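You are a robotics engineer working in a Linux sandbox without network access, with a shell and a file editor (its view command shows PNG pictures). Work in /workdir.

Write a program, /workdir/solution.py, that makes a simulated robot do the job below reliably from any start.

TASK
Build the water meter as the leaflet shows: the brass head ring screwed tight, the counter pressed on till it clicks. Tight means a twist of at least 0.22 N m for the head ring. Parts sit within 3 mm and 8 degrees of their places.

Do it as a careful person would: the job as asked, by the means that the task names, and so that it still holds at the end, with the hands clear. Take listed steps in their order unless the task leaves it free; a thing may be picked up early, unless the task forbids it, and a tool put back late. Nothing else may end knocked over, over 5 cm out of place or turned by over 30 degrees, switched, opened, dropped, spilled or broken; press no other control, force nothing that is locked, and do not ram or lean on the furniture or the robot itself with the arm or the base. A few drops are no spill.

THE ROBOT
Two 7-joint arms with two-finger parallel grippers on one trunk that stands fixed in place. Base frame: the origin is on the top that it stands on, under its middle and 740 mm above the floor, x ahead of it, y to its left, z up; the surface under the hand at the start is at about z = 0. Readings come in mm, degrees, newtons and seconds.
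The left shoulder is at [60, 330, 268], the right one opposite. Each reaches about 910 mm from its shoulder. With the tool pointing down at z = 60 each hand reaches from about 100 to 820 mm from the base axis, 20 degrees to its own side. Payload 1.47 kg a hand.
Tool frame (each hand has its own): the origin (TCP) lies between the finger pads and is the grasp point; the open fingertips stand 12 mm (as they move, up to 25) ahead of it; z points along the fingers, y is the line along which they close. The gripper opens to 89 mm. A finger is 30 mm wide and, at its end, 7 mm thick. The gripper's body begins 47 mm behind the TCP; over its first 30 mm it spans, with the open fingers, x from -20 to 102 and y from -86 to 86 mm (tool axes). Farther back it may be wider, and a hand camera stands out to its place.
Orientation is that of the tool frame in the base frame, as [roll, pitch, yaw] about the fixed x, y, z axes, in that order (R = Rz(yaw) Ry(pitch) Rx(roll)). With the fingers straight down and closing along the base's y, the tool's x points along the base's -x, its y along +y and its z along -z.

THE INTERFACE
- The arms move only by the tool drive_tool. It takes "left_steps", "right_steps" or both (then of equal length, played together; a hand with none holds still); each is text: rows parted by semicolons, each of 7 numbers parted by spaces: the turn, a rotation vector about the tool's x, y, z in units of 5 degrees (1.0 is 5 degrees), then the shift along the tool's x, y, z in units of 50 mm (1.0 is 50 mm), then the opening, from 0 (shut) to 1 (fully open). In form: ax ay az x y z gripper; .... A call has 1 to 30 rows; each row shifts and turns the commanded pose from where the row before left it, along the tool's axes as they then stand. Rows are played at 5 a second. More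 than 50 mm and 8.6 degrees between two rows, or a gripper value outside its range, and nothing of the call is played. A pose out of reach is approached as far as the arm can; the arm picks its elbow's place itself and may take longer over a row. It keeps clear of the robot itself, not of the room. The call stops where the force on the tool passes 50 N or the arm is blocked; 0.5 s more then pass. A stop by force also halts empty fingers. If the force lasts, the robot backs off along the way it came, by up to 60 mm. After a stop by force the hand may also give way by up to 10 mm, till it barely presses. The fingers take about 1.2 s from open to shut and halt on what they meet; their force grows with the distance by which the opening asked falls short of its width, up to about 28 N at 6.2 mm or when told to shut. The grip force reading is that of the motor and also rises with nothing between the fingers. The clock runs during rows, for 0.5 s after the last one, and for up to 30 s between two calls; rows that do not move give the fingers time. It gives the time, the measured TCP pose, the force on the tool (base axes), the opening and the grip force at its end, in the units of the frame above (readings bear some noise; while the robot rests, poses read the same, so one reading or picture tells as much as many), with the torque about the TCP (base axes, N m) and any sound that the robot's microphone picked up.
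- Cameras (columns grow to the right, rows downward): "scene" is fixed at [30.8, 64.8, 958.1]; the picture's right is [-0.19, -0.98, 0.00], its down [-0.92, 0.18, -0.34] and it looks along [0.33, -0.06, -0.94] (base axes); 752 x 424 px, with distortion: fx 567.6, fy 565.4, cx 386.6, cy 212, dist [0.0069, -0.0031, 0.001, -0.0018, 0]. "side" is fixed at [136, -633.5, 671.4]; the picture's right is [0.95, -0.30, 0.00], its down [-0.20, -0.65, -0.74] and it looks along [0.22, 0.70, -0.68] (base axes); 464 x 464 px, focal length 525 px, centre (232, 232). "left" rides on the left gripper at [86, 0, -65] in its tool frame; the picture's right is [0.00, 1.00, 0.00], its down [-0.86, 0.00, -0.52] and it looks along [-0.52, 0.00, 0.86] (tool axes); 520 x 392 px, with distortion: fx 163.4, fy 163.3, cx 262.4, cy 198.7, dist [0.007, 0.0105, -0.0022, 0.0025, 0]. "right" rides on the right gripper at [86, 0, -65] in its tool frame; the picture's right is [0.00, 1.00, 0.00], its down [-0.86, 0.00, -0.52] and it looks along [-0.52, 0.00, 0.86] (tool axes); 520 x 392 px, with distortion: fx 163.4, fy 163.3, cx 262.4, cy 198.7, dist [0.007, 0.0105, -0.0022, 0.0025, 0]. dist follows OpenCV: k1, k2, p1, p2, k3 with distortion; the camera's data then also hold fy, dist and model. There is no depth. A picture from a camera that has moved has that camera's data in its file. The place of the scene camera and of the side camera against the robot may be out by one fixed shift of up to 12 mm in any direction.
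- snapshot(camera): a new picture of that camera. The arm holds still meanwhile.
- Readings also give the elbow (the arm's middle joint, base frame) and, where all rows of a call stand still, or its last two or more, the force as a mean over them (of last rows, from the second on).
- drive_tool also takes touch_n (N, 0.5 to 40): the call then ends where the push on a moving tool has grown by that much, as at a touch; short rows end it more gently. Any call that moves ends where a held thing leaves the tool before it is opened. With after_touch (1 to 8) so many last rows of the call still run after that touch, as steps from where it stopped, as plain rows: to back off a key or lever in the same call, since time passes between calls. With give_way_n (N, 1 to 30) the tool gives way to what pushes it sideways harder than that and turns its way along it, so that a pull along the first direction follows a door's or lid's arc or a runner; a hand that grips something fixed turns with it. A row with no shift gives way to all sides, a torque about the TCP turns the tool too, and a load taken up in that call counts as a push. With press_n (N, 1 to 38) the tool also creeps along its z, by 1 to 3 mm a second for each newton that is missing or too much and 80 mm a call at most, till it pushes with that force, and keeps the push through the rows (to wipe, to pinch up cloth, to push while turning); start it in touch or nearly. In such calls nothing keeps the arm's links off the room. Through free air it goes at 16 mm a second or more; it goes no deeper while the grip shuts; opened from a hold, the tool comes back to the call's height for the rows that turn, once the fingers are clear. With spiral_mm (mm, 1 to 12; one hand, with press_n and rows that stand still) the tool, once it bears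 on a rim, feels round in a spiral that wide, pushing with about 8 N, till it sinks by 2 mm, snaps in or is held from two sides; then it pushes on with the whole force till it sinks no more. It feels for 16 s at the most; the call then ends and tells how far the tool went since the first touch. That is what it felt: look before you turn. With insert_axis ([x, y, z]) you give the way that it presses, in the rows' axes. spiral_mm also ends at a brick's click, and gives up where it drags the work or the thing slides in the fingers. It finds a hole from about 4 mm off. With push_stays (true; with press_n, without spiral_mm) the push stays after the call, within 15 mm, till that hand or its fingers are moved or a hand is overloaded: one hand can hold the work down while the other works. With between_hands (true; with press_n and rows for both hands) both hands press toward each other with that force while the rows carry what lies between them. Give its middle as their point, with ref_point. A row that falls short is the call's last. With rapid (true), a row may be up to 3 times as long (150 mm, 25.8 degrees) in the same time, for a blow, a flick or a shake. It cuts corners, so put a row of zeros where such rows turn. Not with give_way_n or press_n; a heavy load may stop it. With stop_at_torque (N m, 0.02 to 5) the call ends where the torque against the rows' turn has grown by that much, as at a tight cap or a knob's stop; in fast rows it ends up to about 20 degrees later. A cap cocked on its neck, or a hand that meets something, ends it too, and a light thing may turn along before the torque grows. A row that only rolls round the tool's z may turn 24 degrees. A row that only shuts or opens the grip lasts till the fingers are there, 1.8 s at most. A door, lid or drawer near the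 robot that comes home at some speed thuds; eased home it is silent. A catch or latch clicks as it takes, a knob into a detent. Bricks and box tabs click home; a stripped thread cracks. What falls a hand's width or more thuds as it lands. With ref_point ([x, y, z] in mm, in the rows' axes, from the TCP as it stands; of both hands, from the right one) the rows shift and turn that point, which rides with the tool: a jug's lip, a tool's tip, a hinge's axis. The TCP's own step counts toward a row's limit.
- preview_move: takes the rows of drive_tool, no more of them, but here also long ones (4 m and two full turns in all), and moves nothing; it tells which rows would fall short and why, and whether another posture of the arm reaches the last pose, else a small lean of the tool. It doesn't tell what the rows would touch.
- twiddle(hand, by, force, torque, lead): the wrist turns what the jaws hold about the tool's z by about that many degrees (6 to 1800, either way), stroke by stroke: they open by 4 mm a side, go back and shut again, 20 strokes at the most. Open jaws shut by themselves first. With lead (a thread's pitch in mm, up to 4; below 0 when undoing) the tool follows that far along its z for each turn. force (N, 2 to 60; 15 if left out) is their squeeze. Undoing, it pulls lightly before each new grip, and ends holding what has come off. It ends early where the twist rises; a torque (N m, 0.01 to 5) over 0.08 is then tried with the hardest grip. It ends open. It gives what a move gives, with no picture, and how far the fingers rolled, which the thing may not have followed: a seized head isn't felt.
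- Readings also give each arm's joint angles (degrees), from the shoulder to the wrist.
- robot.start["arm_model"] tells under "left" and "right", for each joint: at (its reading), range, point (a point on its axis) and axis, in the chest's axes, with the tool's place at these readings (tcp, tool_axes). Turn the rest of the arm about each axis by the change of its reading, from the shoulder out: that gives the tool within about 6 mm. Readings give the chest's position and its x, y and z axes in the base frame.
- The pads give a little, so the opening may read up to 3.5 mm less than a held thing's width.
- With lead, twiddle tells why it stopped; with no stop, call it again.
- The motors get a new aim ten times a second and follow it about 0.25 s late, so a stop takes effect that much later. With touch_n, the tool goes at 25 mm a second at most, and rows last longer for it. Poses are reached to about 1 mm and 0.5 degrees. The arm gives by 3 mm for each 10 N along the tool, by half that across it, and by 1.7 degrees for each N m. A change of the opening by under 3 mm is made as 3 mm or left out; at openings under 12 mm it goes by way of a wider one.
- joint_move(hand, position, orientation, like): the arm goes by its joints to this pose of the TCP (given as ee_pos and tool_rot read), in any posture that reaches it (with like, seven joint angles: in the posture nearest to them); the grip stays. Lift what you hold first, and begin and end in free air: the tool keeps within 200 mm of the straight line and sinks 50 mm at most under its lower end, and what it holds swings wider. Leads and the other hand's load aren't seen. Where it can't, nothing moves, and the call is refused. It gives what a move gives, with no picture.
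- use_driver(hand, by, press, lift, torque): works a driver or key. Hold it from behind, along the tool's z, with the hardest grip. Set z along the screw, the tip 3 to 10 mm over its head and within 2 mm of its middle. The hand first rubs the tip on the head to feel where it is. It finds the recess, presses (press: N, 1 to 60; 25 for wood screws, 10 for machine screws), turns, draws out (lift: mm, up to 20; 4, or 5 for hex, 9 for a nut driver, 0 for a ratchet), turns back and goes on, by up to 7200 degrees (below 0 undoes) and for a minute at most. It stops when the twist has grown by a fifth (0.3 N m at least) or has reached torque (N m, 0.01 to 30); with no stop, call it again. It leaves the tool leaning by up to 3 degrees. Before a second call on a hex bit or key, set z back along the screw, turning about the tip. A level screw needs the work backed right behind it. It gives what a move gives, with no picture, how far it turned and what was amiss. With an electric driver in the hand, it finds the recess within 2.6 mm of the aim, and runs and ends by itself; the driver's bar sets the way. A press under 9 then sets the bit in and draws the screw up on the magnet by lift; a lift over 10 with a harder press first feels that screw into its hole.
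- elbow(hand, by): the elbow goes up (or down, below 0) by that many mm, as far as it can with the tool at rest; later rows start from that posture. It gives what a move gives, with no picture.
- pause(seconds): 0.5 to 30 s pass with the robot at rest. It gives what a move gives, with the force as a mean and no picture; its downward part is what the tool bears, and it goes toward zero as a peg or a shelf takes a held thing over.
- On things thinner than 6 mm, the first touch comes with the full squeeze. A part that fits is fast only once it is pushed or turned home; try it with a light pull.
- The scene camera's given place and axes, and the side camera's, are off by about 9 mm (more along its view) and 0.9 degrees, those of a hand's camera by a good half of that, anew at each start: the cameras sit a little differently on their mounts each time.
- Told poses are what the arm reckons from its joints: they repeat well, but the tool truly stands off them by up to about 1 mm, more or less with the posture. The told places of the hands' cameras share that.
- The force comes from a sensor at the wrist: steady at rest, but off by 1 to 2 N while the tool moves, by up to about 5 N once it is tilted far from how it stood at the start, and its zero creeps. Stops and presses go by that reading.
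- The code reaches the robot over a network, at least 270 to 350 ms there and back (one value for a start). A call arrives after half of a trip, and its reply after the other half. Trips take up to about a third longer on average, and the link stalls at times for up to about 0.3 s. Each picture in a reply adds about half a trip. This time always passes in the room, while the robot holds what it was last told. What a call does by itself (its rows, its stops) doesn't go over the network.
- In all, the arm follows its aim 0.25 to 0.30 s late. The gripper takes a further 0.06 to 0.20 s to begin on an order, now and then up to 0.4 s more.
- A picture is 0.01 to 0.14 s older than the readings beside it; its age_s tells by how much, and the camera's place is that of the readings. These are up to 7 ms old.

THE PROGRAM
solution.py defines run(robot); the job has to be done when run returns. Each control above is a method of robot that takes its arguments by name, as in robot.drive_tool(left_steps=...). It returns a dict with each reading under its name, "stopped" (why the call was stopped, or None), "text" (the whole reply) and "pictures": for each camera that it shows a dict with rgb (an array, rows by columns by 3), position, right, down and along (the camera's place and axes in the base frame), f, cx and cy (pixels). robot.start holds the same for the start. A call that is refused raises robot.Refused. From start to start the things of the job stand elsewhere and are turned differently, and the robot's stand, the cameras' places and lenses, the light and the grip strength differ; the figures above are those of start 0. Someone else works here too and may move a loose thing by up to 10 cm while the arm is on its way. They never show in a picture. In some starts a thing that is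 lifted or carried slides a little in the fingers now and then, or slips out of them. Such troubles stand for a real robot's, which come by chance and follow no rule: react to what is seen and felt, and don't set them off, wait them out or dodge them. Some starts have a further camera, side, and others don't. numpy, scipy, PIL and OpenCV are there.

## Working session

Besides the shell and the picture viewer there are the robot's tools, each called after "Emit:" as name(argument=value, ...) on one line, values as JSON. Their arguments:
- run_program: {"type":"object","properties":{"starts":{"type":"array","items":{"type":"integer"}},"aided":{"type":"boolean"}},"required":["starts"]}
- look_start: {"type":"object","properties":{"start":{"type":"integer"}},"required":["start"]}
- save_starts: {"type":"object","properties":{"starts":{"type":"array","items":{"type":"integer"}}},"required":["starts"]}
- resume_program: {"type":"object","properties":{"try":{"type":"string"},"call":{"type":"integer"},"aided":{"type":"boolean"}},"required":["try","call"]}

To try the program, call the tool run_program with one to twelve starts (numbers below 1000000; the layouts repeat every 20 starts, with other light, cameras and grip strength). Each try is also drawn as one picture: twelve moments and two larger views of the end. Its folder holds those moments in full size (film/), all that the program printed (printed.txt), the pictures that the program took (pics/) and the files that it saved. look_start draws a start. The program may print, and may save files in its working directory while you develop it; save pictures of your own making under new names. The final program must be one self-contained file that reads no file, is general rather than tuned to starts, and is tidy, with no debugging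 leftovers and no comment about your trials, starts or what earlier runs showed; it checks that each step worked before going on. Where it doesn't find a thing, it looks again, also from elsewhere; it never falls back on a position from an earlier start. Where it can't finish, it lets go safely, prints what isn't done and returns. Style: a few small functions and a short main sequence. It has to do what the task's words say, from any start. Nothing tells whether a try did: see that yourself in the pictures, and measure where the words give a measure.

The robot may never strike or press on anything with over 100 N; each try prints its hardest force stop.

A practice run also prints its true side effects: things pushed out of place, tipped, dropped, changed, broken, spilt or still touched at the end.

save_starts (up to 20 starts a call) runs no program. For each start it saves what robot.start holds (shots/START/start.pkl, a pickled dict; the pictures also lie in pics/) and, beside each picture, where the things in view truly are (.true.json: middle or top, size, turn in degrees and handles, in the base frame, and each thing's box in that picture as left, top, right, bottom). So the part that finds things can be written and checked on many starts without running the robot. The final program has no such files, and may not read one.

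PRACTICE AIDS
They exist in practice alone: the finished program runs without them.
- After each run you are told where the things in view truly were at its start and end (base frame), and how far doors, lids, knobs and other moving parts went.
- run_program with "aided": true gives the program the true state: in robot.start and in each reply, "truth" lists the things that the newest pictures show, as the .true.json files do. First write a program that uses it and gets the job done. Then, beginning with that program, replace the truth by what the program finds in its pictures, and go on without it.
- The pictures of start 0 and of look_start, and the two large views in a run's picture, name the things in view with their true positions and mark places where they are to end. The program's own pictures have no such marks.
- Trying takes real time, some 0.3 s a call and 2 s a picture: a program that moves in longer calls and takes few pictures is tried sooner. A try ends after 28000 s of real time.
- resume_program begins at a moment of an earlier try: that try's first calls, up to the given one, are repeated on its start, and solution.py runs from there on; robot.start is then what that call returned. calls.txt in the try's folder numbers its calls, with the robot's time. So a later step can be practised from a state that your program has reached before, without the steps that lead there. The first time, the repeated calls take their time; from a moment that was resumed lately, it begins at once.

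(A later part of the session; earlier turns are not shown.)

View /workdir/tmp/a.png

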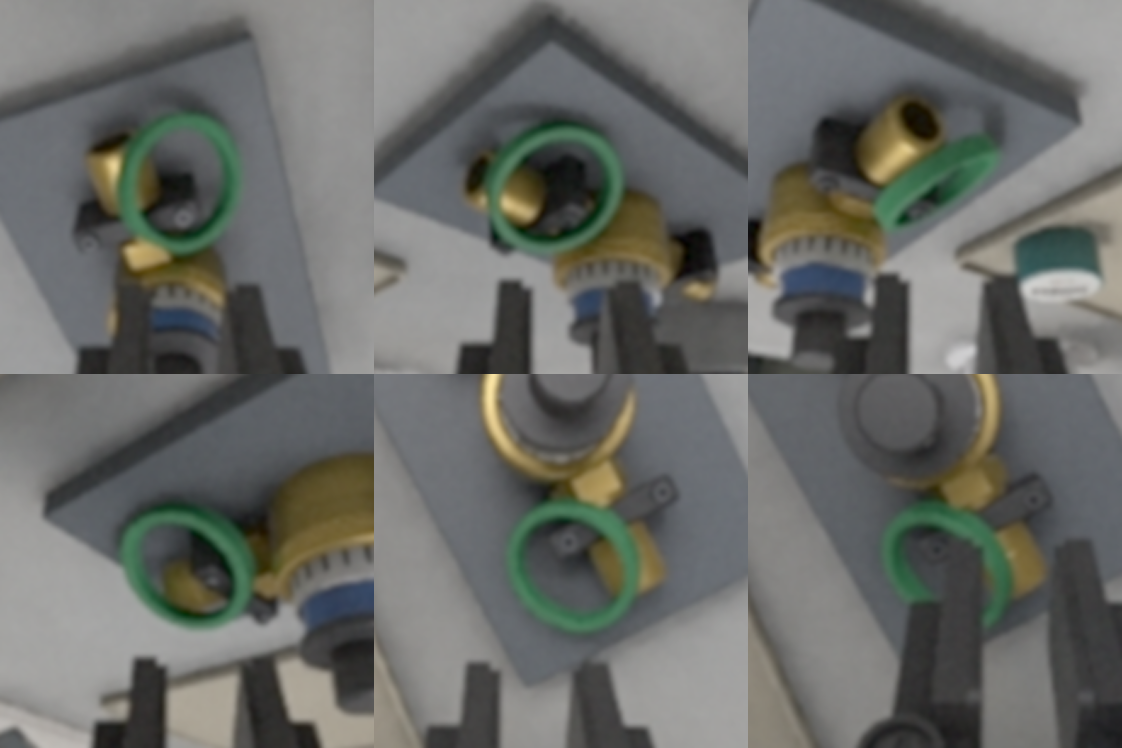

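```bash
cd /workdir && wc -l src/*.py && cat src/a_head.py && cat src/c_arm.py
```

```text
   87 src/a_head.py
  265 src/b_vision.py
  336 src/c_arm.py
  546 src/d_task.py
   42 src/e_debug.py
 1276 total
"""Builds the water meter: finds each part with the hand cameras, stacks it in the body,
screws the head ring tight and presses the counter on. Units: mm, degrees, newtons."""
from collections import namedtuple
from contextlib import suppress
from itertools import islice, product

import cv2
import numpy as np
from scipy.ndimage import maximum_filter
from scipy.sparse import csr_matrix
from scipy.sparse.csgraph import dijkstra
from scipy.spatial.distance import cdist
from scipy.spatial.transform import Rotation as Rot

rng = np.random.default_rng(1)
UP = np.array([0.0, 0.0, 1.0])
OPEN, PLATE = 88.7, 14

# A part is a pile of tubes (inner radius, outer radius, low, high) about its axis, with circles of
# known colour (radius, height, colour). It is gripped `depth` below its top, where it is `width` wide.
# `seat` is the height of its foot in the finished meter, `hollow` the radius of the opening in its foot,
# and `lies` the tilt at which it lies if it may have toppled.
Part = namedtuple('Part', 'name tubes colours width depth seat hollow vanes wall lies', defaults=[0, 0, 0, 0])
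BODY = Part('body', [(19.5, 23.3, 38, 44.3)], [(21.5, 44.3, 'brass'), (45, 8, 'plate')], 47, 0, 0)
STRAINER = Part('strainer basket', [(16.2, 18.4, 1.5, 33.3)],
                [(18.5, 14, 'slots'), (18.5, 22, 'slots'), (17.4, 33.3, 'white')], 36.4, 8, 20)
CHAMBER = Part('measuring chamber', [(13.7, 15.3, 1.2, 41.8)],
               [(15.3, 20, 'blue'), (7, 41.8, 'blue'), (12, 41.8, 'blue')], 30.6, 8, 22)
IMPELLER = Part('impeller', [(0, 5.4, 42.2, 46.8), (0, 5.4, 21, 42.2)],
                [(5.4, 10, 'red'), (5.4, 28, 'red'), (2.5, 46.8, 'black')], 10.9, 9, 26, vanes=6)
COVER = Part('chamber cover', [(0, 18.1, 8, 10), (0, 9.9, 10, 26.2)],
             [(15, 10, 'slate'), (6, 26.2, 'slate')], 20, 11, 57, 6.5)
SEAL = Part('sealing ring', [(20, 23.3, 2.7, 2.8), (20, 23.3, 2.8, 7.8)], [(21.6, 7.8, 'green')], 3.5, 3, 44, wall=21.7)
HEAD = Part('head ring', [(10.8, 27.4, 0, 34.2)], [(16, 34.2, 'brass'), (24, 34.2, 'brass')], 54.9, 20, 37, 24.3)
COUNTER = Part('counter', [(0, 19.9, 23.9, 24.4), (0, 21.5, 0, 23.9)],
               [(21.5, 8, 'teal'), (21.5, 16, 'teal'), (17, 24.4, 'white')], 42.9, 11, 71, 10.5)
STEPS = [STRAINER, CHAMBER, IMPELLER, COVER, SEAL, HEAD, COUNTER]

# Where a thing is: its foot, its axes, and how well the pictures bear that out.
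Place = namedtuple('Place', 'p R score', defaults=[np.eye(3), 0.0])


class Stuck(Exception):
    """A step did not work out."""


class Slipped(Exception):
    """The part has left the fingers."""


def height(part):
    return max(tube[3] for tube in part.tubes)


def brims(part):
    """Radius and height of the circles that bound a part."""
    return [(outer, z) for _, outer, *ends in part.tubes + [(0, 11, 0, 23)] * bool(part.vanes) for z in ends]


def lowest(part, R):
    """How far below its foot the part reaches when it is turned like this."""
    return max(0, *[r * np.hypot(*R[2, :2]) - z * R[2, 2] for r, z in brims(part)])


def middle(part, place):
    return place.p + place.R[:, 2] * height(part) / 2


def fallen(part):
    """A part that may have toppled: it is known from all sides, and gripped round its widest. The seal can only lean."""
    if part.wall:
        return part._replace(lies=20)
    tubes = part.tubes + [(0, 13.3, 0, 8)] * (part is COVER)
    _, outer, low, high = tubes[-1]
    return part._replace(tubes=tubes, colours=[*part.colours, (outer, (low + high) / 2, part.colours[0][2])],
                         width=24 if part.vanes else 2 * max(tube[1] for tube in tubes), depth=height(part) - 19,
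                         lies=116 if part is COVER else 90)


def tip(opening):
    """How far the fingertips stand ahead of the TCP."""
    return np.sqrt(55 ** 2 - (opening / 2 - 8.9) ** 2) - 30.0


def turned(vector):
    return Rot.from_rotvec(vector, degrees=True).as_matrix()


# ---------------------------------------------------------------- moving

# Capsules (link, from, to, radius) round an arm whose joints stand at zero, from its shoulder, and round the trunk.
LINKS = [
    (0, (0, 0, -240), (0, 0, -120), 48), (1, (0, -10, -90), (0, -15, 0), 46),
    (2, (0, 20, 0), (0, 88, 0), 46), (2, (0, 88, 0), (0, 88, 130), 44), (2, (0, 88, 130), (0, 0, 135), 46),
    (2, (0, 0, 135), (0, 0, 200), 48), (3, (0, 0, 200), (52, 35, 293), 48), (3, (52, 35, 293), (52, -70, 293), 48),
    (4, (52, -70, 293), (-25, -65, 360), 46), (4, (-25, -65, 360), (-25, 0, 380), 44),
    (4, (-25, 0, 380), (-25, 0, 490), 42), (5, (-25, 0, 490), (-25, -65, 570), 34),
    (5, (-25, -65, 570), (-25, -60, 635), 36), (6, (-25, -60, 635), (-25, 20, 635), 42),
    (6, (-25, 20, 635), (-101, 0, 625), 42), (6, (-101, 0, 625), (-101, 0, 750), 42)]
TRUNK = [((0, 0, 10), (0, 0, 60), 47), ((62, 0, 95), (-70, 0, 95), 30), ((-5, 0, 110), (-195, 0, 700), 16),
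         ((-140, -40, 770), (-140, 40, 770), 90), ((-10, 330, 25), (-20, 330, 25), 28), ((-10, -330, 25), (-20, -330, 25), 28)]
# Balls round the column under a shoulder, from the shoulder, as the robot's own check of its moves takes it.
COLUMN = np.array([(16, 0, -207, 51), (10, 0, -141, 46), *[(0, 0, z, 48) for z in (-103, -68, -33, 0)]])
JOINT_WEIGHT = np.array([1.0, 1.0, 0.8, 0.8, 0.5, 0.5, 0.3])
YAWS = np.arange(-180, 180, 10.0)


def beads(a, b, radius):
    count = int(np.ceil(np.linalg.norm(np.subtract(a, b)) / radius)) + 1
    return np.c_[np.linspace(a, b, count), np.full(count, radius)]


def hand_balls(opening):
    y = opening / 2
    half = np.array([(0, y + 5, 10, 12), (0, y + 12, -18, 17), (0, y + 24, -50, 19), (0, 24, -92, 38)])
    return np.vstack([half, half * [1, -1, 1, 1], (92, 0, -72, 26), (60, 0, -100, 14)])


def guard_balls(opening):
    """The zone round a hand that the robot keeps off its columns."""
    half = np.array([(0, opening / 2 - 5, 11, 41), (0, 45, -51, 39)])
    return np.vstack([half, half * [1, -1, 1, 1], (0, 0, -92, 77), (90, 0, -78, 39), (0, 0, -143, 64)])


def facing(yaw, lean=0.0):
    """Tool axes with the fingers down, leaning about the line along which they close."""
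    return Rot.from_euler('yz', np.stack(np.broadcast_arrays(180.0 - lean, yaw), -1), degrees=True).as_matrix()


def lean_of(up):
    """The lean at which this direction in the tool's frame points upward."""
    return (np.degrees(np.arctan2(-up[0], -up[2])) - 50) % 360 - 310


def gaps(A, ra, B, rb):
    """The least distance between two sets of balls, for each posture."""
    squares = (A * A).sum(-1)[..., None] + (B * B).sum(-1)[..., None, :] - 2 * A @ np.swapaxes(B, -1, -2)
    return (np.sqrt(np.maximum(squares, 0)) - ra[:, None] - rb).min((1, 2))


class Chain:
    """Kinematics and rough shape of an arm, for many postures at once."""

    def __init__(self, model, chest):
        self.at, (self.low, self.high) = np.array(model['at']), np.array(model['range']).T
        self.points, self.tcp = np.add(model['point'], chest), np.add(model['tcp'], chest)
        self.axes = model['axis'] / np.linalg.norm(model['axis'], axis=1, keepdims=True)
        self.tool = Rot.from_matrix(np.transpose(model['tool_axes'])).as_matrix()
        (R,), (t,) = self.frames(np.zeros((1, 7)))
        balls = [(k, ball) for k, *capsule in LINKS for ball in beads(*capsule)]
        mirror = [1, -np.sign(self.points[0, 1]), 1]
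        self.balls = np.array([[*(ball[:3] * mirror + self.points[0] - t[k]) @ R[k], ball[3]] for k, ball in balls])
        self.link = np.array([k for k, _ in balls] + [7] * len(hand_balls(0)))

    def frames(self, q):
        R, t = np.tile(np.eye(3), (len(q), 8, 1, 1)), np.zeros((len(q), 8, 3))
        angle, K = np.radians(q - self.at)[..., None, None], np.cross(np.eye(3), self.axes[:, None])
        turn = np.eye(3) + np.sin(angle) * K + (1 - np.cos(angle)) * (K @ K)
        for i in range(7):
            R[:, i + 1] = R[:, i] @ turn[:, i]
            t[:, i + 1] = t[:, i] + (R[:, i] - R[:, i + 1]) @ self.points[i]
        return R, t

    def forward(self, q):
        R, t = self.frames(np.atleast_2d(q))
        return R[:, 7] @ self.tcp + t[:, 7], R[:, 7] @ self.tool

    def inverse(self, p, axes, q, rounds=30):
        """Postures near q that reach the poses, and which of them do."""
        low, high = self.low + 9, self.high - 9
        for k in range(rounds + 1):
            R, t = self.frames(q)
            tcp = R[:, 7] @ self.tcp + t[:, 7]
            error = np.c_[(p - tcp) / 300, Rot.from_matrix(axes @ (R[:, 7] @ self.tool).transpose(0, 2, 1)).as_rotvec()]
            if k == rounds:
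                return q, np.abs(error).max(1) < 1e-3
            A = np.einsum('nkij,kj->nki', R[:, :7], self.axes)
            P = np.einsum('nkij,kj->nki', R[:, :7], self.points) + t[:, :7]
            J = np.concatenate([np.cross(A, tcp[:, None] - P) / 300, A], 2)
            for _ in range(2):
                step = (J @ np.linalg.solve(J.transpose(0, 2, 1) @ J + 1e-3 * np.eye(6), error[..., None]))[..., 0]
                J[((q <= low) & (step < 0)) | ((q >= high) & (step > 0))] = 0
            step *= np.minimum(1, 0.5 / (np.abs(step).max(1, keepdims=True) + 1e-9))
            q = np.clip(q + np.degrees(step), low, high)

    def shape(self, q, opening):
        R, t = self.frames(np.atleast_2d(q))
        hand = hand_balls(opening)
        balls = np.r_[self.balls, np.c_[hand[:, :3] @ self.tool.T + self.tcp, hand[:, 3]]]
        return np.einsum('nkij,kj->nki', R[:, self.link], balls[:, :3]) + t[:, self.link], balls[:, 3]


class Arm:
    def __init__(self, cell, side):
        self.cell, self.robot, self.side = cell, cell.robot, side
        self.chain = Chain(self.robot.start['arm_model'][side], self.robot.start['chest position'])
        self.outward = np.sign(self.chain.points[0, 1])
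        self.mount, self.tint, self.grip, self.held, self.sounds = np.zeros(6), (0, 0), OPEN, None, ''
        self.read(self.robot.start)
        self.aim = self.p, self.R

    def read(self, reply):
        self.reply, self.width = reply, reply[self.side + '_width']
        self.p, self.q = np.array(reply[self.side + '_ee_pos']), np.array(reply[self.side + '_joint angles'])
        self.R = Rot.from_euler('xyz', reply[self.side + '_tool_rot'], degrees=True).as_matrix()
        self.sounds += str(reply.get('heard') or '')
        note_reply(self)  #DBG
        if self.held and (self.width < 1 or 'left the tool' in str(reply['stopped'])):
            name = self.cell.todo()[0].name
            self.cell.places[name], self.held, self.aim = Place(self.foot() * [1, 1, 0], score=1), None, (self.p, self.R)
            raise Slipped(f'the {name} slipped out')

    def foot(self):
        """Where the foot of the held part is."""
        return self.p + self.R @ self.held.p

    def drive(self, rows, **options):
        """Plays rows of turn and shift at the present grip; tells why they were stopped."""
        for i in range(0, len(rows), 30):
            text = '; '.join(' '.join(f'{v:.5f}' for v in (*row, self.grip / OPEN)) for row in rows[i:i + 30])
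            self.read(self.robot.drive_tool(**{self.side + '_steps': text}, **options))
            if self.reply['stopped']:
                self.aim = self.p, self.R
                return self.reply['stopped']

    def go(self, p, R=None, step=25.0, **options):
        """Moves in a straight line; tells whether the tool got there."""
        (start, axes), R = self.aim, self.aim[1] if R is None else R
        turn = Rot.from_matrix(axes.T @ R).as_rotvec(degrees=True)
        n = int(np.ceil(max(1, np.linalg.norm(p - start) / step, np.linalg.norm(turn) / 6)))
        rows = [[*turn / n / 5, *(p - start) @ axes @ turned(turn * i / n) / n / 50] for i in range(n)]
        there = not self.drive(rows, **options) and np.linalg.norm(self.p - p) < 3
        self.aim = (p, R) if there else (self.p, self.R)
        return there

    def shift(self, by, **options):
        return self.go(self.aim[0] + by, **options)

    def rest(self):
        self.read(self.robot.pause(seconds=0.5))

    def home_in(self, p, step=2.5):
        """Brings the measured TCP to p, unless it feels the same touch twice; gives how far it is short."""
        for touch in range(3, 9):
            before = self.p
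            self.shift(p - self.p, step=step, touch_n=touch)
            self.rest()
            if min(np.linalg.norm(self.p - p), np.linalg.norm(self.p - before)) < 0.6:
                break
        return np.linalg.norm(self.p - p)

    def roomward(self, p):
        """The level direction from p in which the hand has more room: off its column, or to the middle of its reach."""
        way = (p - self.chain.points[0]) * [1, 1, 0]
        if np.linalg.norm(way) > 170:
            way = np.array([300.1 - p[0], 150 * self.outward - p[1], 0])
        return way / np.linalg.norm(way)

    def rise(self, level, step=15):
        """Goes up to the level, and steps aside where the robot's own body is in the way."""
        for attempt in range(6):
            if self.aim[0][2] > level - 1 or self.shift(UP * (level - self.aim[0][2]), step=step):
                return
            if attempt: log('rise short', self.p)  #DBG
            if attempt:
                self.shift(self.roomward(self.p) * 25 + UP * 10, step=step)
        raise Stuck('the hand cannot rise')

        self.grip = min(opening, OPEN)
        self.drive([[0] * 6])

    def picture(self):
        self.rest()
        reply = self.robot.snapshot(camera=self.side)
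        note_truth(reply)  #DBG
        return reply['pictures'][self.side]

    def look(self):
        picture = self.picture()
        note_picture(self, picture)  #DBG
        return View(picture, self.width, self.mount, self.tint)

    def room(self, q):
        """How far each posture keeps from the robot itself, the table, the leaflet and the things on the table."""
        other, cell = self.cell.other(self), self.cell
        (Y,), ry = other.chain.shape(other.q, other.width)
        (X, r), k = self.chain.shape(q, self.width), self.chain.link
        hand, middle = k == 7, (k == 3) | (k == 4)
        pairs = [((k > 4) & ~hand, k <= 2), (hand, (k == 2) | middle), (middle, k == 0)]
        (p, R), guard = self.chain.forward(q), guard_balls(self.width)
        columns = np.vstack([COLUMN + [*arm.chain.points[0], 0] for arm in cell.arms])
        bulk, things = (k > 1) & (r > 18), cell.obstacles()
        return np.min([*[gaps(X[:, a], r[a], X[:, b], r[b]) for a, b in pairs],
                       gaps(guard[:, :3] @ R.transpose(0, 2, 1) + p[:, None], guard[:, 3], columns[:, :3], columns[:, 3]) + 25,
                       gaps(X[:, k > 1], r[k > 1], np.r_[cell.trunk[:, :3], Y], np.r_[cell.trunk[:, 3], ry]),
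                       gaps(X[:, bulk], r[bulk], things[:, :3], things[:, 3]) + 22,
                       (X[..., 2] - r)[:, bulk & (r > 20)].min(1) + 10,
                       ((cell.front - X[..., 0] + 0.58 * np.minimum(X[..., 2], 330)) * 0.86 - r).min(1) + 20,
                       (cell.half_width - np.abs(X[..., 1] - cell.centre[1]) - r).min(1)], 0)

    def aloft(self, q):
        """In which postures the fingertips and what they hold pass over everything on the table."""
        points = [(x, y * (self.width / 2 + 7), tip(self.width)) for x in (-15, 15) for y in (-1, 1)]
        if self.held:
            points += list(rims(self.cell.todo()[0]) @ self.held.R.T + self.held.p)
        p, R = self.chain.forward(q)
        X = points @ R.transpose(0, 2, 1) + p[:, None]
        over_meter = np.linalg.norm((X - self.cell.centre)[..., :2], axis=-1) < 50
        return (X[..., 2] > np.maximum(57, over_meter * (self.cell.top() + 6))).all(1)

    def postures(self, path, R, least=27):
        """Postures at the start of any of the tool paths (n, stops, 3) from which it can be followed with room to spare.
        Gives them with the number of their path and a price, which is high for little room or for flipping the wrist."""
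        k = np.repeat(np.arange(len(R)), max(30, 200 // len(R)))
        q = rng.uniform(self.chain.low, self.chain.high, (len(k), 7))
        q[::4] = self.q + rng.normal(0, 20, q[::4].shape)
        room = np.full(len(k), 45.0)
        for stop in reversed(range(path.shape[1])):
            if len(k):
                q, reached = self.chain.inverse(path[k, stop], R[k], q)
                room = np.minimum(room, self.room(q)) * reached
                q, k, room = q[room > least], k[room > least], room[room > least]
        return q, k, 400 * (q[:, 5] * (self.q[5] if self.held else 1) < 0) - 10 * room

    def leg(self, a, b):
        """Postures on the way from a to b; with a part in the hand they neither tilt nor lift it, if that can be helped."""
        q = np.linspace(a, b, int(np.linalg.norm((b - a) * JOINT_WEIGHT) / 3) + 2)
        if self.held:
            p, R = self.chain.forward(q)
            p[:, 2], up = np.linspace(p[0, 2], p[-1, 2], len(q)), np.linspace(R[0, 2], R[-1, 2], len(q))
            up = np.einsum('nij,nj->ni', R, up / np.linalg.norm(up, axis=1, keepdims=True))
            for axes in (Rot.from_rotvec(np.cross(up, UP)).as_matrix() @ R, R):
                level = self.chain.inverse(p, axes, q, 8)[0]
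                if np.abs(np.diff(level, axis=0)).max() < 20:
                    return level[1:]
        return q[1:]

    def route(self, goals, price, floor, ceiling, tilt, least):
        """The cheapest clear way to one of the goal postures, on a roadmap that is checked only where it is used."""
        def clear(q):
            p, R = self.chain.forward(q)
            return ((self.room(q) > least) & self.aloft(q) & (p[:, 2] > floor) & (p[:, 2] < ceiling)
                    & (-R[:, 2, 2] > np.cos(np.radians(tilt))))
        n, least = 900, min(least, self.room(self.q[None])[0] - 3)
        mix = rng.uniform(0, 1, (n, 1))
        seeds = self.q * mix + goals[rng.integers(len(goals), size=n)] * (1 - mix) + rng.normal(0, 60, (n, 7)) * rng.random((n, 1))
        p, R = self.chain.forward(seeds)
        p[:, 2] = rng.uniform(floor + 20, min(ceiling - 20, floor + 200), n)
        yaw = np.degrees(np.arctan2(R[:, 1, 1], R[:, 0, 1])) - 90
        leans = [lean_of(R[2]) for R in self.chain.forward(np.r_[self.q[None], goals])[1]]
        spare = 0 if self.held else 15
        q, reached = self.chain.inverse(p, facing(yaw, rng.uniform(min(leans) - spare, max(leans) + spare, n)), seeds, 15)
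        nodes, ends = np.r_[self.q[None], goals, q[reached & clear(q)]], slice(1, len(goals) + 1)
        D = cdist(nodes * JOINT_WEIGHT, nodes * JOINT_WEIGHT)
        cost = np.where(D <= np.sort(D, 1)[:, min(20, len(D) - 1), None], 15 + D + D * D / 400, 0)
        cost[0, ends], checked = 15 + D[0, ends], set()
        for _ in range(400):
            total, before = dijkstra(csr_matrix(cost), directed=False, indices=0, return_predecessors=True)
            way = [1 + np.argmin(total[ends] + price)]
            if np.isinf(total[way[0]]):
                return None
            while way[0]:
                way.insert(0, before[way[0]])
            for a, b in set(zip(way, way[1:])) - checked:
                if clear(self.leg(nodes[a], nodes[b]))[:-1].all():
                    checked.add((a, b))
                else:
                    cost[a, b] = cost[b, a] = 0
            if set(zip(way, way[1:])) <= checked:
                return nodes[way], way[-1] - 1

    def joint_move(self, q):
        (p,), (R,) = self.chain.forward(q)
        self.read(self.robot.joint_move(hand=self.side, position=p.tolist(), like=q.tolist(),
                                        orientation=Rot.from_matrix(R).as_euler('xyz', degrees=True).tolist()))
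        self.aim = (self.p, self.R) if self.reply['stopped'] else (p, R)
        return not self.reply['stopped']

    def follow(self, way):
        """Goes along the way in short moves, slowly with a part in the hand; tells whether it got through."""
        for a, b in zip(way, way[1:]):
            stops = self.leg(a, b)[::-7 if self.held else -16][::-1]
            for q, p, R in zip(stops, *self.chain.forward(stops)):
                if self.held and not self.go(p, R, step=18) and 'force' in str(self.reply['stopped']):
                    return False
                if self.held and np.abs(self.q - q).max() < 10:
                    continue
                if self.held: log('   posture', (self.q - q).round(), np.linalg.norm(self.p - p).round())  #DBG
                try:
                    if not self.joint_move(q):
                        return False
                except self.robot.Refused:
                    log('refused', q.round(), self.room(q[None]), np.allclose(q, stops[-1]))  #DBG
                    if np.allclose(q, stops[-1]):
                        return False
        return True

    def travel(self, goals, price, floor=125, tilt=80):
        """Goes to one of the goal postures with the TCP above the floor; gives its number."""
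        usable = np.flatnonzero(self.aloft(goals)) if len(goals) else []
        if not len(usable):
            raise Stuck('a place is out of reach')
        self.rise(floor + 5)
        for k, least in enumerate((26, 28, 36, 45, 24, 30)):
            best = usable[np.argsort(np.linalg.norm((goals[usable] - self.q) * JOINT_WEIGHT, axis=1) + price[usable])[:150]]
            floor = min(floor, self.chain.forward(goals[best])[0][:, 2].min() - 3)
            plan = self.route(goals[best], price[best], floor, max(floor + 140, self.p[2] + 40) + 90 * k, tilt + 15 * k, least)
            if plan is None: log('no route', k)  #DBG
            if plan and self.follow(plan[0]):
                return best[plan[1]]
            price = price + 300 * (np.abs(goals - goals[best[plan[1] if plan else 0]])[:, :6].max(1) < 25)
        raise Stuck('the arm finds no way')

    def visit(self, p, yaws=YAWS, leans=(0, 12, 24), **options):
        """Brings the fingers to point at p from there, at any of the yaws."""
        for lean in leans:
            R = facing(np.array(yaws, float), lean)
            q, _, price = self.postures((p - R[:, :, 2] * [p[2], p[2], 0])[:, None], R)
            if len(q):
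                break
        self.travel(q, price, **options)
```

```bash
cd /workdir && cat src/d_task.py
```

```text
# ---------------------------------------------------------------- the job

SURVEY = [(300, 320, 180), (300, 80, 90), (220, 150, 180), (260, 430, 180)]
FOUND, SEEN, FLATTEST = 0.7, 0.58, -62
RESTS = {SEAL.name: 67, HEAD.name: 41, COUNTER.name: 73}


class Cell:
    """The robot and what it knows of the table."""

    def __init__(self, robot):
        self.robot, self.trunk = robot, np.vstack([beads(*capsule) for capsule in TRUNK])
        self.arms = [Arm(self, 'left'), Arm(self, 'right')]
        self.front, self.half_width, self.centre, self.built = 410, 630, np.zeros(3), [BODY]
        self.places, self.bare, self.tried, self.handled, self.screwed = {}, None, [], False, 0

    def other(self, arm):
        return self.arms[arm is self.arms[0]]

    def meter(self):
        """What is built so far, as one part, and its place."""
        tubes = [(a, b, low + part.seat, high + part.seat) for part in self.built for a, b, low, high in part.tubes]
        colours = [(r, z + part.seat, colour) for part in self.built for r, z, colour in part.colours[-1:]]
        return BODY._replace(tubes=tubes, colours=BODY.colours[:1] + colours), Place(self.centre)

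    def todo(self):
        return STEPS[len(self.built) - 1:]

    def top(self):
        return height(self.meter()[0])

    def obstacles(self):
        loose = [(*place.p[:2], 25, 30) for place in self.places.values()]
        return np.array(loose + [(*self.centre[:2], self.top() - 25, 28)])

    def free_arm(self, p):
        """The arm on that side of the meter, with the other one out of its way."""
        arm = self.arms[int(p[1] < self.centre[1])]
        park(self.other(arm))
        return arm


def park(arm):
    spot = np.array([290, 490 * arm.outward, 270])
    if np.linalg.norm(arm.p - spot) > 20:
        arm.visit(spot, [90, 135, 180, 225, 270])


def survey(cell, nudge=0):
    """Looks over the whole table with both hands, and sets their cameras' mounts from the fingers."""
    views = []
    for arm in cell.arms:
        park(cell.other(arm))
        arm.set_grip(OPEN)
        pictures = []
        for x, y, yaw in SURVEY:
            arm.visit(np.array([x, y * arm.outward, 200]), [yaw * arm.outward + nudge + d for d in (-10, 0, 10)])
            pictures.append(arm.picture())
        arm.mount = np.median([find_mount(View(picture, arm.width)) for picture in pictures], 0)
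        arm.tint = grey_point(pictures)
        views += [View(picture, arm.width, arm.mount, arm.tint) for picture in pictures]
        log('mount', arm.side, arm.mount, arm.tint)  #DBG
    return views


def loose(cell, views, part, hints=()):
    """Places where the part may be, other than those of the robot, the meter and the other parts; the likeliest first."""
    taken = [(cell.centre, 24 + part.width / 2 if part.lies else 45), (np.zeros(3), 55)]
    taken += [(arm.chain.points[0], 55) for arm in cell.arms]
    taken += [(place.p, 25) for name, place in cell.places.items() if name != part.name]
    found = [place for view in views for place in sightings(view, part, [cell.meter()], hints)
             if place.p[0] < cell.front + 30 or not part.lies]
    for place in ranked(found):
        if all(np.hypot(*(middle(part, place) - spot)[:2]) > radius for spot, radius in taken):
            taken.append((middle(part, place), 25))
            yield place


def set_up(cell, attempt):
    """Finds the meter's body and the loose parts, and from them the space between the leaflet and the side walls."""
    for arm in cell.arms:
        arm.go(np.array([min(arm.p[0], 380), arm.p[1], max(arm.p[2], 280)]))
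    views = survey(cell, 25 * attempt)
    body = best([place for view in views for place in sightings(view, BODY)])
    compare('survey', BODY, body)  #DBG
    if body.score < FOUND:
        raise Stuck('the meter is not to be found')
    cell.centre, cell.half_width = body.p * [1, 1, 0], 840
    for part in reversed(STEPS):
        cell.places[part.name] = best(loose(cell, views, part))
        compare('survey', part, cell.places[part.name])  #DBG
    cell.front = max(cell.centre[0] + 135, *[place.p[0] + 35 for place in cell.places.values()])


def guesses(cell, part, attempt):
    """Where to look for a part: where it was seen last, then wherever new surveys show something like it."""
    if cell.places[part.name].score > 0 and attempt % 4 < 3:
        yield cell.places[part.name]
    for _ in range(2):
        yield from islice(loose(cell, survey(cell, rng.uniform(-40, 40)), part), 6 if part.lies else 3)


def examine(cell, arm, view, part, place):
    """Looks at a part that may have toppled from three sides, to see how it rests."""
    spot, views, yaws = middle(part, place) * [1, 1, 0], [view], YAWS
    for _ in range(3):
        with suppress(Stuck):
            arm.visit(spot + UP * 115, yaws, (30, 15), floor=105)
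            views.append(arm.look())
            yaws = yaws[facing(yaws)[:, :, 1] @ arm.R[:, 1] < 0.25]
    others = [cell.meter()]
    place = best([refined(views, part, start, others) for start in restings(views, part, spot, others)[:3]])
    if part.name in (STRAINER.name, CHAMBER.name):
        reverse = place._replace(p=2 * middle(part, place) - place.p, R=place.R * [-1, 1, -1])
        log('   open', openness(views, part, place), openness(views, part, reverse))  #DBG
        place = max(place, reverse, key=lambda way: openness(views, part, way))
    compare('rests', part, place, views, len(views), place.R[:, 2])  #DBG
    return place


def bare_spot(cell, arm, view):
    """A spot in easy reach, away from the meter, where the picture shows nothing but the table or a tray's floor."""
    handy = np.array([280, cell.centre[1] + 200 * arm.outward, 3])
    spots = handy + list(product(range(-120, 121, 12), range(-240, 241, 12), [0]))
    X = spots[:, None] + np.vstack([circle(r, 0, 4)[:, :3] for r in range(5, 50, 5)])
    busy = np.linalg.norm(view.sample(view.edges[0], X), axis=-1) + 1 - view.sample(view.free, X)
    crowded = (np.linalg.norm(spots - cell.centre, axis=1) < 135) + 0.03 * (cdist(spots, cell.obstacles()[:, :3]) < 85).sum(1)
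    return spots[np.argmin(2000 * (busy.mean(1) + crowded) + np.linalg.norm(spots - handy, axis=1))]


def find(cell, part, attempt):
    """Brings a hand over the loose part; gives that arm, its view and the part's place.
    The white basket needs a better fit than the others, since the leaflet's print resembles it."""
    enough = 0.95 if part.name == STRAINER.name else FOUND
    for guess in guesses(cell, part, attempt):
        spot = middle(part, guess) * [1, 1, 0]
        arm = cell.free_arm(spot)
        with suppress(Stuck):
            arm.visit(spot + UP * 135)
        view = arm.look()
        for place in loose(cell, [view], part, [spot]):
            if place.score > 0.4: compare('find', part, place, [view])  #DBG
            if place.score > enough and np.linalg.norm(place.p - spot) < 130:
                place = examine(cell, arm, view, part, place) if part.lies else place
                if place.score > enough:
                    cell.places[part.name], cell.bare = place, bare_spot(cell, arm, view)
                    cell.front = max(cell.front, (place.p[0] + 35) * (place.score > 1))
                    return arm, view, place
    raise Stuck(f'the {part.name} is not to be found')


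def grip_spot(part, place):
    return place.p + place.R[:, 2] * (height(part) - part.depth)


def grip_point(part, place, R, offset):
    """Where the TCP stands for a grip; the wall of a seal that leans lies higher or lower."""
    side = R[..., 1] * offset[1]
    return grip_spot(part, place) + R @ offset + side @ turned(np.degrees(np.cross(place.R[:, 2], UP))) - side


def toppled(place):
    return place.R[2, 2] < 0.7


def grips(part, place):
    """Ways to take a part, the best first: the tool's lean, and the TCP's offset from the grip spot in tool axes.
    The soft seal is pinched by its wall, with the corners of the fingers, so that it stays round."""
    if part.wall:
        return [(lean, np.array([13.5, side * part.wall, 1 - tip(part.width)]))
                for lean in (-25, -35, -45, -55) for side in (1, -1)]
    if toppled(place):
        space = grip_spot(part, place)[2] - place.p[2] + lowest(part, place.R) - 2.5
        return [(lean, UP * (min(10, space - abs(lean) / 4) - tip(part.width))) for lean in (25, 15, 5, -5, -20)]
    return [(lean, -UP * (tip(part.width) + abs(lean) / 8)) for lean in (0, 6, -6, 12, -12, 18, -18, 25)]


def clutter(view, part, place, yaws, opening, offset):
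    """For each yaw, how much the picture shows (a rim, a neighbour) where the fingers would come down."""
    sides, reach = ([np.sign(offset[1])], 12) if part.wall else ([1, -1], 18)
    feet = np.array([(x, offset[1] + side * (opening / 2 + y), 0)
                     for side in sides for y in range(-1, 12, 3) for x in range(-reach, reach + 1, 3)])
    X = feet @ facing(yaws).transpose(0, 2, 1) + grip_spot(part, place)
    return np.linalg.norm(view.sample(view.edges[0], X), axis=-1).mean(1)


def approach(cell, arm, view, part, place):
    """Chooses a grip unlike those that were tried, from which the way to the meter is short; a lying part is taken
    with its top toward the camera if it can be. Goes to a pose above and beside the grip, and gives its axes and offset."""
    arm.set_grip(part.width + (10 if part.wall else 16))
    ways = grips(part, place)
    yaws, backward = YAWS, 0
    if abs(place.R[2, 2]) < 0.7:
        yaws, backward = np.degrees(np.arctan2(place.R[1, 2], place.R[0, 2])) + np.array([180, 0]), np.array([0, 3000])
    spot, lean = (place.p + UP * 15, FLATTEST) if toppled(place) else (cell.centre + UP * 125, ways[0][0])
    onward = arm.postures(np.tile(spot, (len(YAWS), 1, 1)), facing(YAWS, lean))[0]
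    options, cheapest = [], np.inf
    for rank, ((lean, offset), aside) in enumerate(product(ways, (55 * arm.roomward(place.p), UP * 35))):
        R = facing(yaws, lean)
        p = grip_point(part, place, R, offset)
        trouble = 60 * rank + backward + 60 * (p[:, 2].max() - p[:, 2]) + 1500 * clutter(view, part, place, yaws, arm.grip, offset)
        trouble += sum(500 * (np.abs(R[:, :, 1] @ tried[:, 1]) > 0.87) for tried in cell.tried)
        q, k, price = arm.postures(np.stack([p + aside + UP * 62, p + UP * 50, p], 1), R)
        price += trouble[k] + 4 * np.maximum(cdist(q * JOINT_WEIGHT, onward * JOINT_WEIGHT).min(1, initial=300) - 110, 0)
        options.append((q, R[k], np.tile(offset, (len(k), 1)), price))
        cheapest = price.min(initial=cheapest)
        if cheapest < trouble.min() - 330:
            break
    q, R, offsets, price = map(np.concatenate, zip(*options))
    chosen = arm.travel(q, price, floor=115)
    log('approach', arm.side, 'tried', len(options), 'trouble', trouble.min().round(), trouble.max().round(), 'price', price[chosen].round(), R[chosen][:, 2], offsets[chosen], 'room', arm.room(arm.q[None]), arm.q.round(), cdist(arm.q[None] * JOINT_WEIGHT, onward * JOINT_WEIGHT).min(initial=999).round())  #DBG
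    cell.tried.append(R[chosen])
    return R[chosen], offsets[chosen]


def measure(cell, views, part, place):
    """The place of a loose part from several pictures; it is taken to be level unless a tilt fits clearly better."""
    others = [cell.meter()]
    if place.R[2, 2] > (0.98 if part.wall else 0.7):
        place = Place(place.p * [1, 1, 0] + UP * (3 if place.p[2] < 9.5 else PLATE))
    level = fit(views, part, place, [2.5, 2.5, 1.2, 0, 0], others)
    tilted = fit(views, part, level, [1.5, 1.5, 1.5, 6, 6], others, level.R)
    place = tilted if tilted.score > 1.2 * level.score else level
    each = [fit([view], part, place, [0.4, 0.4, 0, 0, 0], others).score for view in views]
    compare('level', part, level, views, np.round(each, 2), round(tilted.score / level.score, 2))  #DBG
    if place is tilted: compare('tilted', part, tilted)  #DBG
    if min(each) < SEEN:
        raise Stuck(f'the {part.name} has moved')
    cell.places[part.name] = place
    return place


def check_grip(arm, part):
    """Any hold will do for a toppled part; the others have to read their own width."""
    if abs(arm.width - part.width) > (part.width - 5 if part.lies else 2.5 if part.wall else 4.5):
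        raise Stuck(f'the {part.name} is not gripped as it should be')


def shut(cell, arm, part):
    """Shuts the fingers on the part, and opens them again if what they meet has another width."""
    arm.set_grip(0)
    arm.set_grip(0)
    try:
        check_grip(arm, part)
    except Stuck:
        release(cell, arm, part)
        raise


def take(cell, arm, view, part, place):
    """Grips the part and lifts it."""
    R, offset = approach(cell, arm, view, part, place)
    views = [arm.look()]
    arm.go(grip_point(part, place, R, offset) + UP * 50, R)
    views.append(arm.look())
    place = measure(cell, views, part, place)
    goal = grip_point(part, place, R, offset)
    arm.shift(goal + UP * 35 - arm.p)
    short = arm.home_in(goal)
    log('down', (arm.p - goal).round(1))  #DBG
    if short > (14 if toppled(place) else 1.5):
        raise Stuck(f'the fingers met something on the way to the {part.name}')
    view = arm.look()
    place = measure(cell, views + [view], part, place)
    mark('grip', cell, part)  #DBG
    cell.handled = True
    shut(cell, arm, part)
    x, _, z = place.R[:, 2] @ view.tool
    axes = turned([0, np.degrees(np.arctan2(x, z)), 0])
    spot = (grip_point(part, place, R, offset) - R @ offset - view.tcp) @ view.tool * [1, 0, 1] - offset * [0, 1, 0]
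    arm.held = Place(spot - axes[:, 2] * (height(part) - part.depth), axes)
    arm.rise(arm.p[2] + max(cell.top(), 55) + 15 - place.p[2] + lowest(part, place.R), step=10)
    check_grip(arm, part)


def set_down(cell, arm, part):
    """Stands the held part on the bare spot, or else where it was taken from."""
    for spot in (cell.bare, middle(part, cell.places[part.name]) * [1, 1, 0] + UP * 3):
        with suppress(Stuck):
            carry(cell, arm, part, spot)
            cell.places[part.name] = Place(spot, score=1)
            break
    arm.home_in(arm.p - UP * (arm.foot()[2] + 10), step=4)
    release(cell, arm, part)


def pick(cell, part, attempt):
    """Takes the part, after standing it up in quarter turns if it has toppled; gives the arm that holds it."""
    shape = fallen(part) if cell.handled or attempt > 1 else part
    for turns in range(4):
        arm, view, place = find(cell, shape, 0 if turns else attempt)
        if not toppled(place):
            take(cell, arm, view, part, place)
            return arm
        take(cell, arm, view, shape, place)
        set_down(cell, arm, shape)
    raise Stuck(f'the {part.name} does not stand up')


def in_hand(arm, view, part):
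    """Checks that the part is still held, and follows it if it has slid down; gives its place.
    A seal that has slid hangs aslant, and has to be taken anew."""
    check_grip(arm, part)
    place, pinch = view.placed(arm.held), view.tcp + view.tool @ (grip_spot(part, arm.held) * [1, 0, 1])
    same = fit([view], part, place, [0.7, 0.7, 0, 0, 0])
    slid = fit([view], part, place, [0.7, 0.7, 4, *[8 * bool(part.wall)] * 2], pivot=pinch)
    compare('same', part, same, [view]); compare('slid', part, slid, [view])  #DBG
    now = slid if slid.score > (1.3 if part.wall else 1.15) * same.score else same
    if now.score < 0.5 or (part.wall and now is slid):
        raise Stuck(f'the {part.name} has shifted in the fingers')
    arm.held = Place((now.p - view.tcp) @ view.tool, view.tool.T @ now.R)
    return now


def find_meter(cell, view, others=()):
    """Finds the axis of what is built so far, and searches the picture if it is not where it was."""
    meter, place = cell.meter()
    found = fit([view], meter, place, [2, 2, 0, 0, 0], others)
    compare('meter', BODY, found, [view], model=meter)  #DBG
    if found.score < FOUND:
        spots = [spot * [1, 1, 0] for part in (BODY, cell.built[-1]) for spot in candidates(view, part, part.seat)]
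        found = best([fit([view], meter, Place(spot), [4, 4, 0, 0, 0], others) for spot in spots])
        compare('meter2', BODY, found, [view], model=meter)  #DBG
    if found.score < FOUND:
        raise Stuck('the meter is not to be seen')
    cell.centre = found.p


def carry(cell, arm, part, spot, back=0):
    """Brings the held part over the spot, or so far short of it that the camera sees the spot.
    It turns the part upright, or as near to that as the hand can lean."""
    lean = max(FLATTEST, lean_of(arm.held.R[:, 2]))
    R = facing(YAWS, lean)
    down = spot - R @ middle(part, arm.held) + UP * (lowest(part, R[0] @ arm.held.R) + (R[0] @ arm.held.R)[2, 2] * height(part) / 2)
    over = down + UP * (max(cell.top(), 55) + 15 - spot[2])
    q, _, price = arm.postures(np.stack([over - R[:, :, 0] * [back, back, 0], over, down], 1), R)
    arm.travel(q, price, floor=over[0, 2] - 8, tilt=abs(lean) + 30)


def lower(arm, part, level):
    """Lowers the held part till it touches, feeling for the way in if it meets a rim; tells whether it got home."""
    def miss():
        check_grip(arm, part)
        log('   miss', (arm.foot()[2] - level).round(1))  #DBG
        return arm.foot()[2] - level
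    arm.shift(-UP * (miss() + 7), step=2, touch_n=3)
    if miss() > 3:
        arm.drive([[0] * 6] * 3, press_n=6, spiral_mm=4, insert_axis=(-arm.R[2]).tolist())
    return -5 < miss() < (10 if part in (STRAINER, CHAMBER) else 5)


def hang(arm, part, level):
    """Lowers the seal as far as the fingers go, round the cover's stub; from there it drops onto its seat."""
    arm.home_in(arm.p + UP * (level - arm.foot()[2]), step=2)
    check_grip(arm, part)
    log('   hang', (arm.foot()[2] - level).round(1))  #DBG
    return arm.foot()[2] < level + 8


def insert(cell, arm, part):
    """Lines the part up with the meter by sight and sets it in."""
    for _ in range(3):
        carry(cell, arm, part, cell.centre + UP * part.seat, back=40)
        view = arm.look()
        now = in_hand(arm, view, part)
        find_meter(cell, view, [(part, now)])
        step = cell.centre + UP * (cell.top() + 5) - now.p
        if np.hypot(*step[:2]) < 60:
            arm.home_in(view.tcp + step, step=5)
            mark('lower', cell, part)  #DBG
            if (hang if part.wall else lower)(arm, part, RESTS.get(part.name, part.seat)):
                return
            arm.shift(UP * (cell.top() + 15 - arm.foot()[2]), step=5)
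    raise Stuck(f'the {part.name} does not go in')


def release(cell, arm, part):
    truly(arm, part, 'release')  #DBG
    arm.set_grip(max(part.width, arm.width) + (4 if part.wall else 12))
    arm.held = None
    arm.rise(cell.top() + 70)


def hover(cell, arm, low, R=facing(YAWS)):
    """Brings the empty hand over the meter, with its wrist free to roll, so that it can come down to `low`."""
    q, k, price = arm.postures(np.tile(cell.centre + UP * [[[cell.top() + 75], [low]]], (len(R), 1, 1)), R)
    return R[k[arm.travel(q, price + np.abs(q[:, 6]))]]


def in_place(cell, views, part):
    """How well the pictures show the part on its seat."""
    place = fit(views, part, Place(cell.centre + UP * part.seat), [1, 1, 1.5, 0, 0], [cell.meter()], colour_weight=1)
    compare('seated', part, place, views)  #DBG
    return place.score


def caught(cell, views):
    """The best fit of a seal that hangs aslant on the cover's flange."""
    slants = [(way, turned(np.cross(way, UP) * 27)) for way in circle(1, 0)[:, :3]]
    return best([fit(views, SEAL, Place(cell.centre - 3 * way + UP * 63 - 4 * R[:, 2], R), [1, 1, 0.7, 3, 3],
                     [cell.meter()], colour_weight=1) for way, R in slants])


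def unhook(cell, arm, seal):
    """Levels the caught seal with one finger, while the other pushes it from behind to the middle, where it drops."""
    side = np.degrees(np.arctan2(-seal.R[1, 2], -seal.R[0, 2]))
    way = turned(UP * side)[:, 0]
    arm.set_grip(44)
    R = hover(cell, arm, 92, turned(np.cross(way, UP) * 6) @ facing(side + np.array([90, -90])))
    start = cell.centre - 10 * way + UP * 67.5 - R[:, 2] * tip(44)
    arm.shift(start + UP * 20 - arm.p)
    arm.home_in(start, step=1.5)
    truly(arm, SEAL, 'level')  #DBG
    arm.shift(9 * way, step=1)
    truly(arm, SEAL, 'pushed')  #DBG
    arm.rise(cell.top() + 70)


def settle_seal(cell, arm):
    """Looks at the seal from two sides and frees it if it has caught; tells whether it is on the meter."""
    for _ in range(4):
        R = hover(cell, arm, cell.top() + 75)
        views = [arm.look()]
        hover(cell, arm, cell.top() + 75, turned(np.outer(range(120, 250, 20), UP)) @ R)
        views.append(arm.look())
        level, seal = in_place(cell, views, SEAL), caught(cell, views)
        compare('caught', SEAL, seal, views)  #DBG
        if seal.score < max(0.5, level):
            return level > 0.3
        unhook(cell, arm, seal)
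    return True


def seated(cell, arm, part):
    """Looks down on the meter and tells whether the part is in its place."""
    if part is SEAL:
        return settle_seal(cell, arm)
    arm.shift(-arm.R[:, 0] * [40, 40, 0])
    return in_place(cell, [arm.look()], part) > (0.5 if part is COVER else 0.2)


def tighten(cell, arm):
    """Screws the head ring down until the twist has risen; within the first two turns that would be a jam."""
    level = HEAD.seat + height(HEAD) - 15 + tip(HEAD.width)
    arm.set_grip(HEAD.width + 12)
    hover(cell, arm, level)
    view = arm.look()
    ring = fit([view], HEAD, Place(cell.centre + UP * RESTS[HEAD.name]), [2, 2, 1.5, 0, 0])
    compare('ring', HEAD, ring, [view])  #DBG
    if arm.home_in(ring.p * [1, 1, 0] + UP * level, step=4) > 3:
        raise Stuck('the fingers do not get round the head ring')
    for _ in range(3):
        arm.read(cell.robot.twiddle(hand=arm.side, by=1500, force=20, torque=0.35, lead=1.25))
        arm.aim, cell.screwed = (arm.p, arm.R), cell.screwed + arm.reply.get('fingers rolled', 0)
        if 'twist' in (arm.reply['stopped'] or '') and cell.screwed > 720:
            break
    else:
        raise Stuck('the head ring does not get tight')
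    release(cell, arm, HEAD)


def click(cell, arm):
    """Presses on the middle of the counter with the shut fingers until it clicks."""
    level = RESTS[COUNTER.name] + height(COUNTER) + tip(0)
    arm.set_grip(0)
    hover(cell, arm, level)
    view = arm.look()
    counter = fit([view], COUNTER, Place(cell.centre + UP * RESTS[COUNTER.name]), [2, 2, 1, 0, 0])
    compare('counter', COUNTER, counter, [view])  #DBG
    arm.shift((counter.p - view.tcp) * [1, 1, 0])
    arm.shift(UP * (level - 6 - arm.p[2]), step=3, touch_n=3)
    for force in (24, 31, 38):
        if 'snap' not in arm.sounds:
            arm.drive([[0] * 6] * 6, press_n=force)
            log('pressed', force, arm.p, arm.reply[arm.side + '_ft_force'], arm.reply['text'].split('clock')[0][:300])  #DBG
    arm.aim = arm.p, arm.R
    arm.rise(cell.top() + 90)
    truly(arm, COUNTER, 'clicked')  #DBG
    if 'snap' not in arm.sounds:
        raise Stuck('the counter does not click')


def build(cell, attempt):
    """Puts the next part on the meter, unless an earlier attempt has left it there, and fastens it."""
    part = cell.todo()[0]
    mark('build', cell, part)  #DBG
    if attempt:
        arm = cell.free_arm(cell.places[part.name].p)
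        hover(cell, arm, cell.top() + 75)
    if not (attempt and seated(cell, arm, part)):
        if attempt and part is HEAD:
            settle_seal(cell, arm)
        arm = pick(cell, part, attempt)
        arm.sounds = ''
        insert(cell, arm, part)
        release(cell, arm, part)
        if not seated(cell, arm, part):
            raise Stuck(f'the {part.name} does not sit in its place')
    mark('fasten', cell, part)  #DBG
    if part is HEAD:
        tighten(cell, arm)
    if part is COUNTER:
        click(cell, arm)
    cell.built.append(part)
    cell.tried, cell.handled = [], False
    del cell.places[part.name]


def let_go(cell):
    """Sets a part that is still held back where it stood, and lifts the hands."""
    for arm in cell.arms:
        if arm.held:
            with suppress(Slipped):
                set_down(cell, arm, cell.todo()[0])
        arm.rise(cell.top() + 70)


def withdraw(cell, _):
    let_go(cell)
    for arm in cell.arms:
        park(arm)


def persist(cell, step):
    """Runs a step, and starts it anew when it goes wrong; tells whether it worked in the end."""
    for attempt in range(12):
        try:
            if attempt:
                let_go(cell)
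            step(cell, attempt)
            return True
        except (Stuck, Slipped, cell.robot.Refused) as trouble:
            print(f'Setback: {trouble}.')
            log('STUCK', trouble)  #DBG
    return False


def run(robot):
    cell = Cell(robot)
    going = persist(cell, set_up)
    while going and cell.todo():
        going = persist(cell, build)
    persist(cell, withdraw)
    print('Not done: ' + ', '.join(part.name for part in cell.todo()) if cell.todo() else 'The meter is built.')
```

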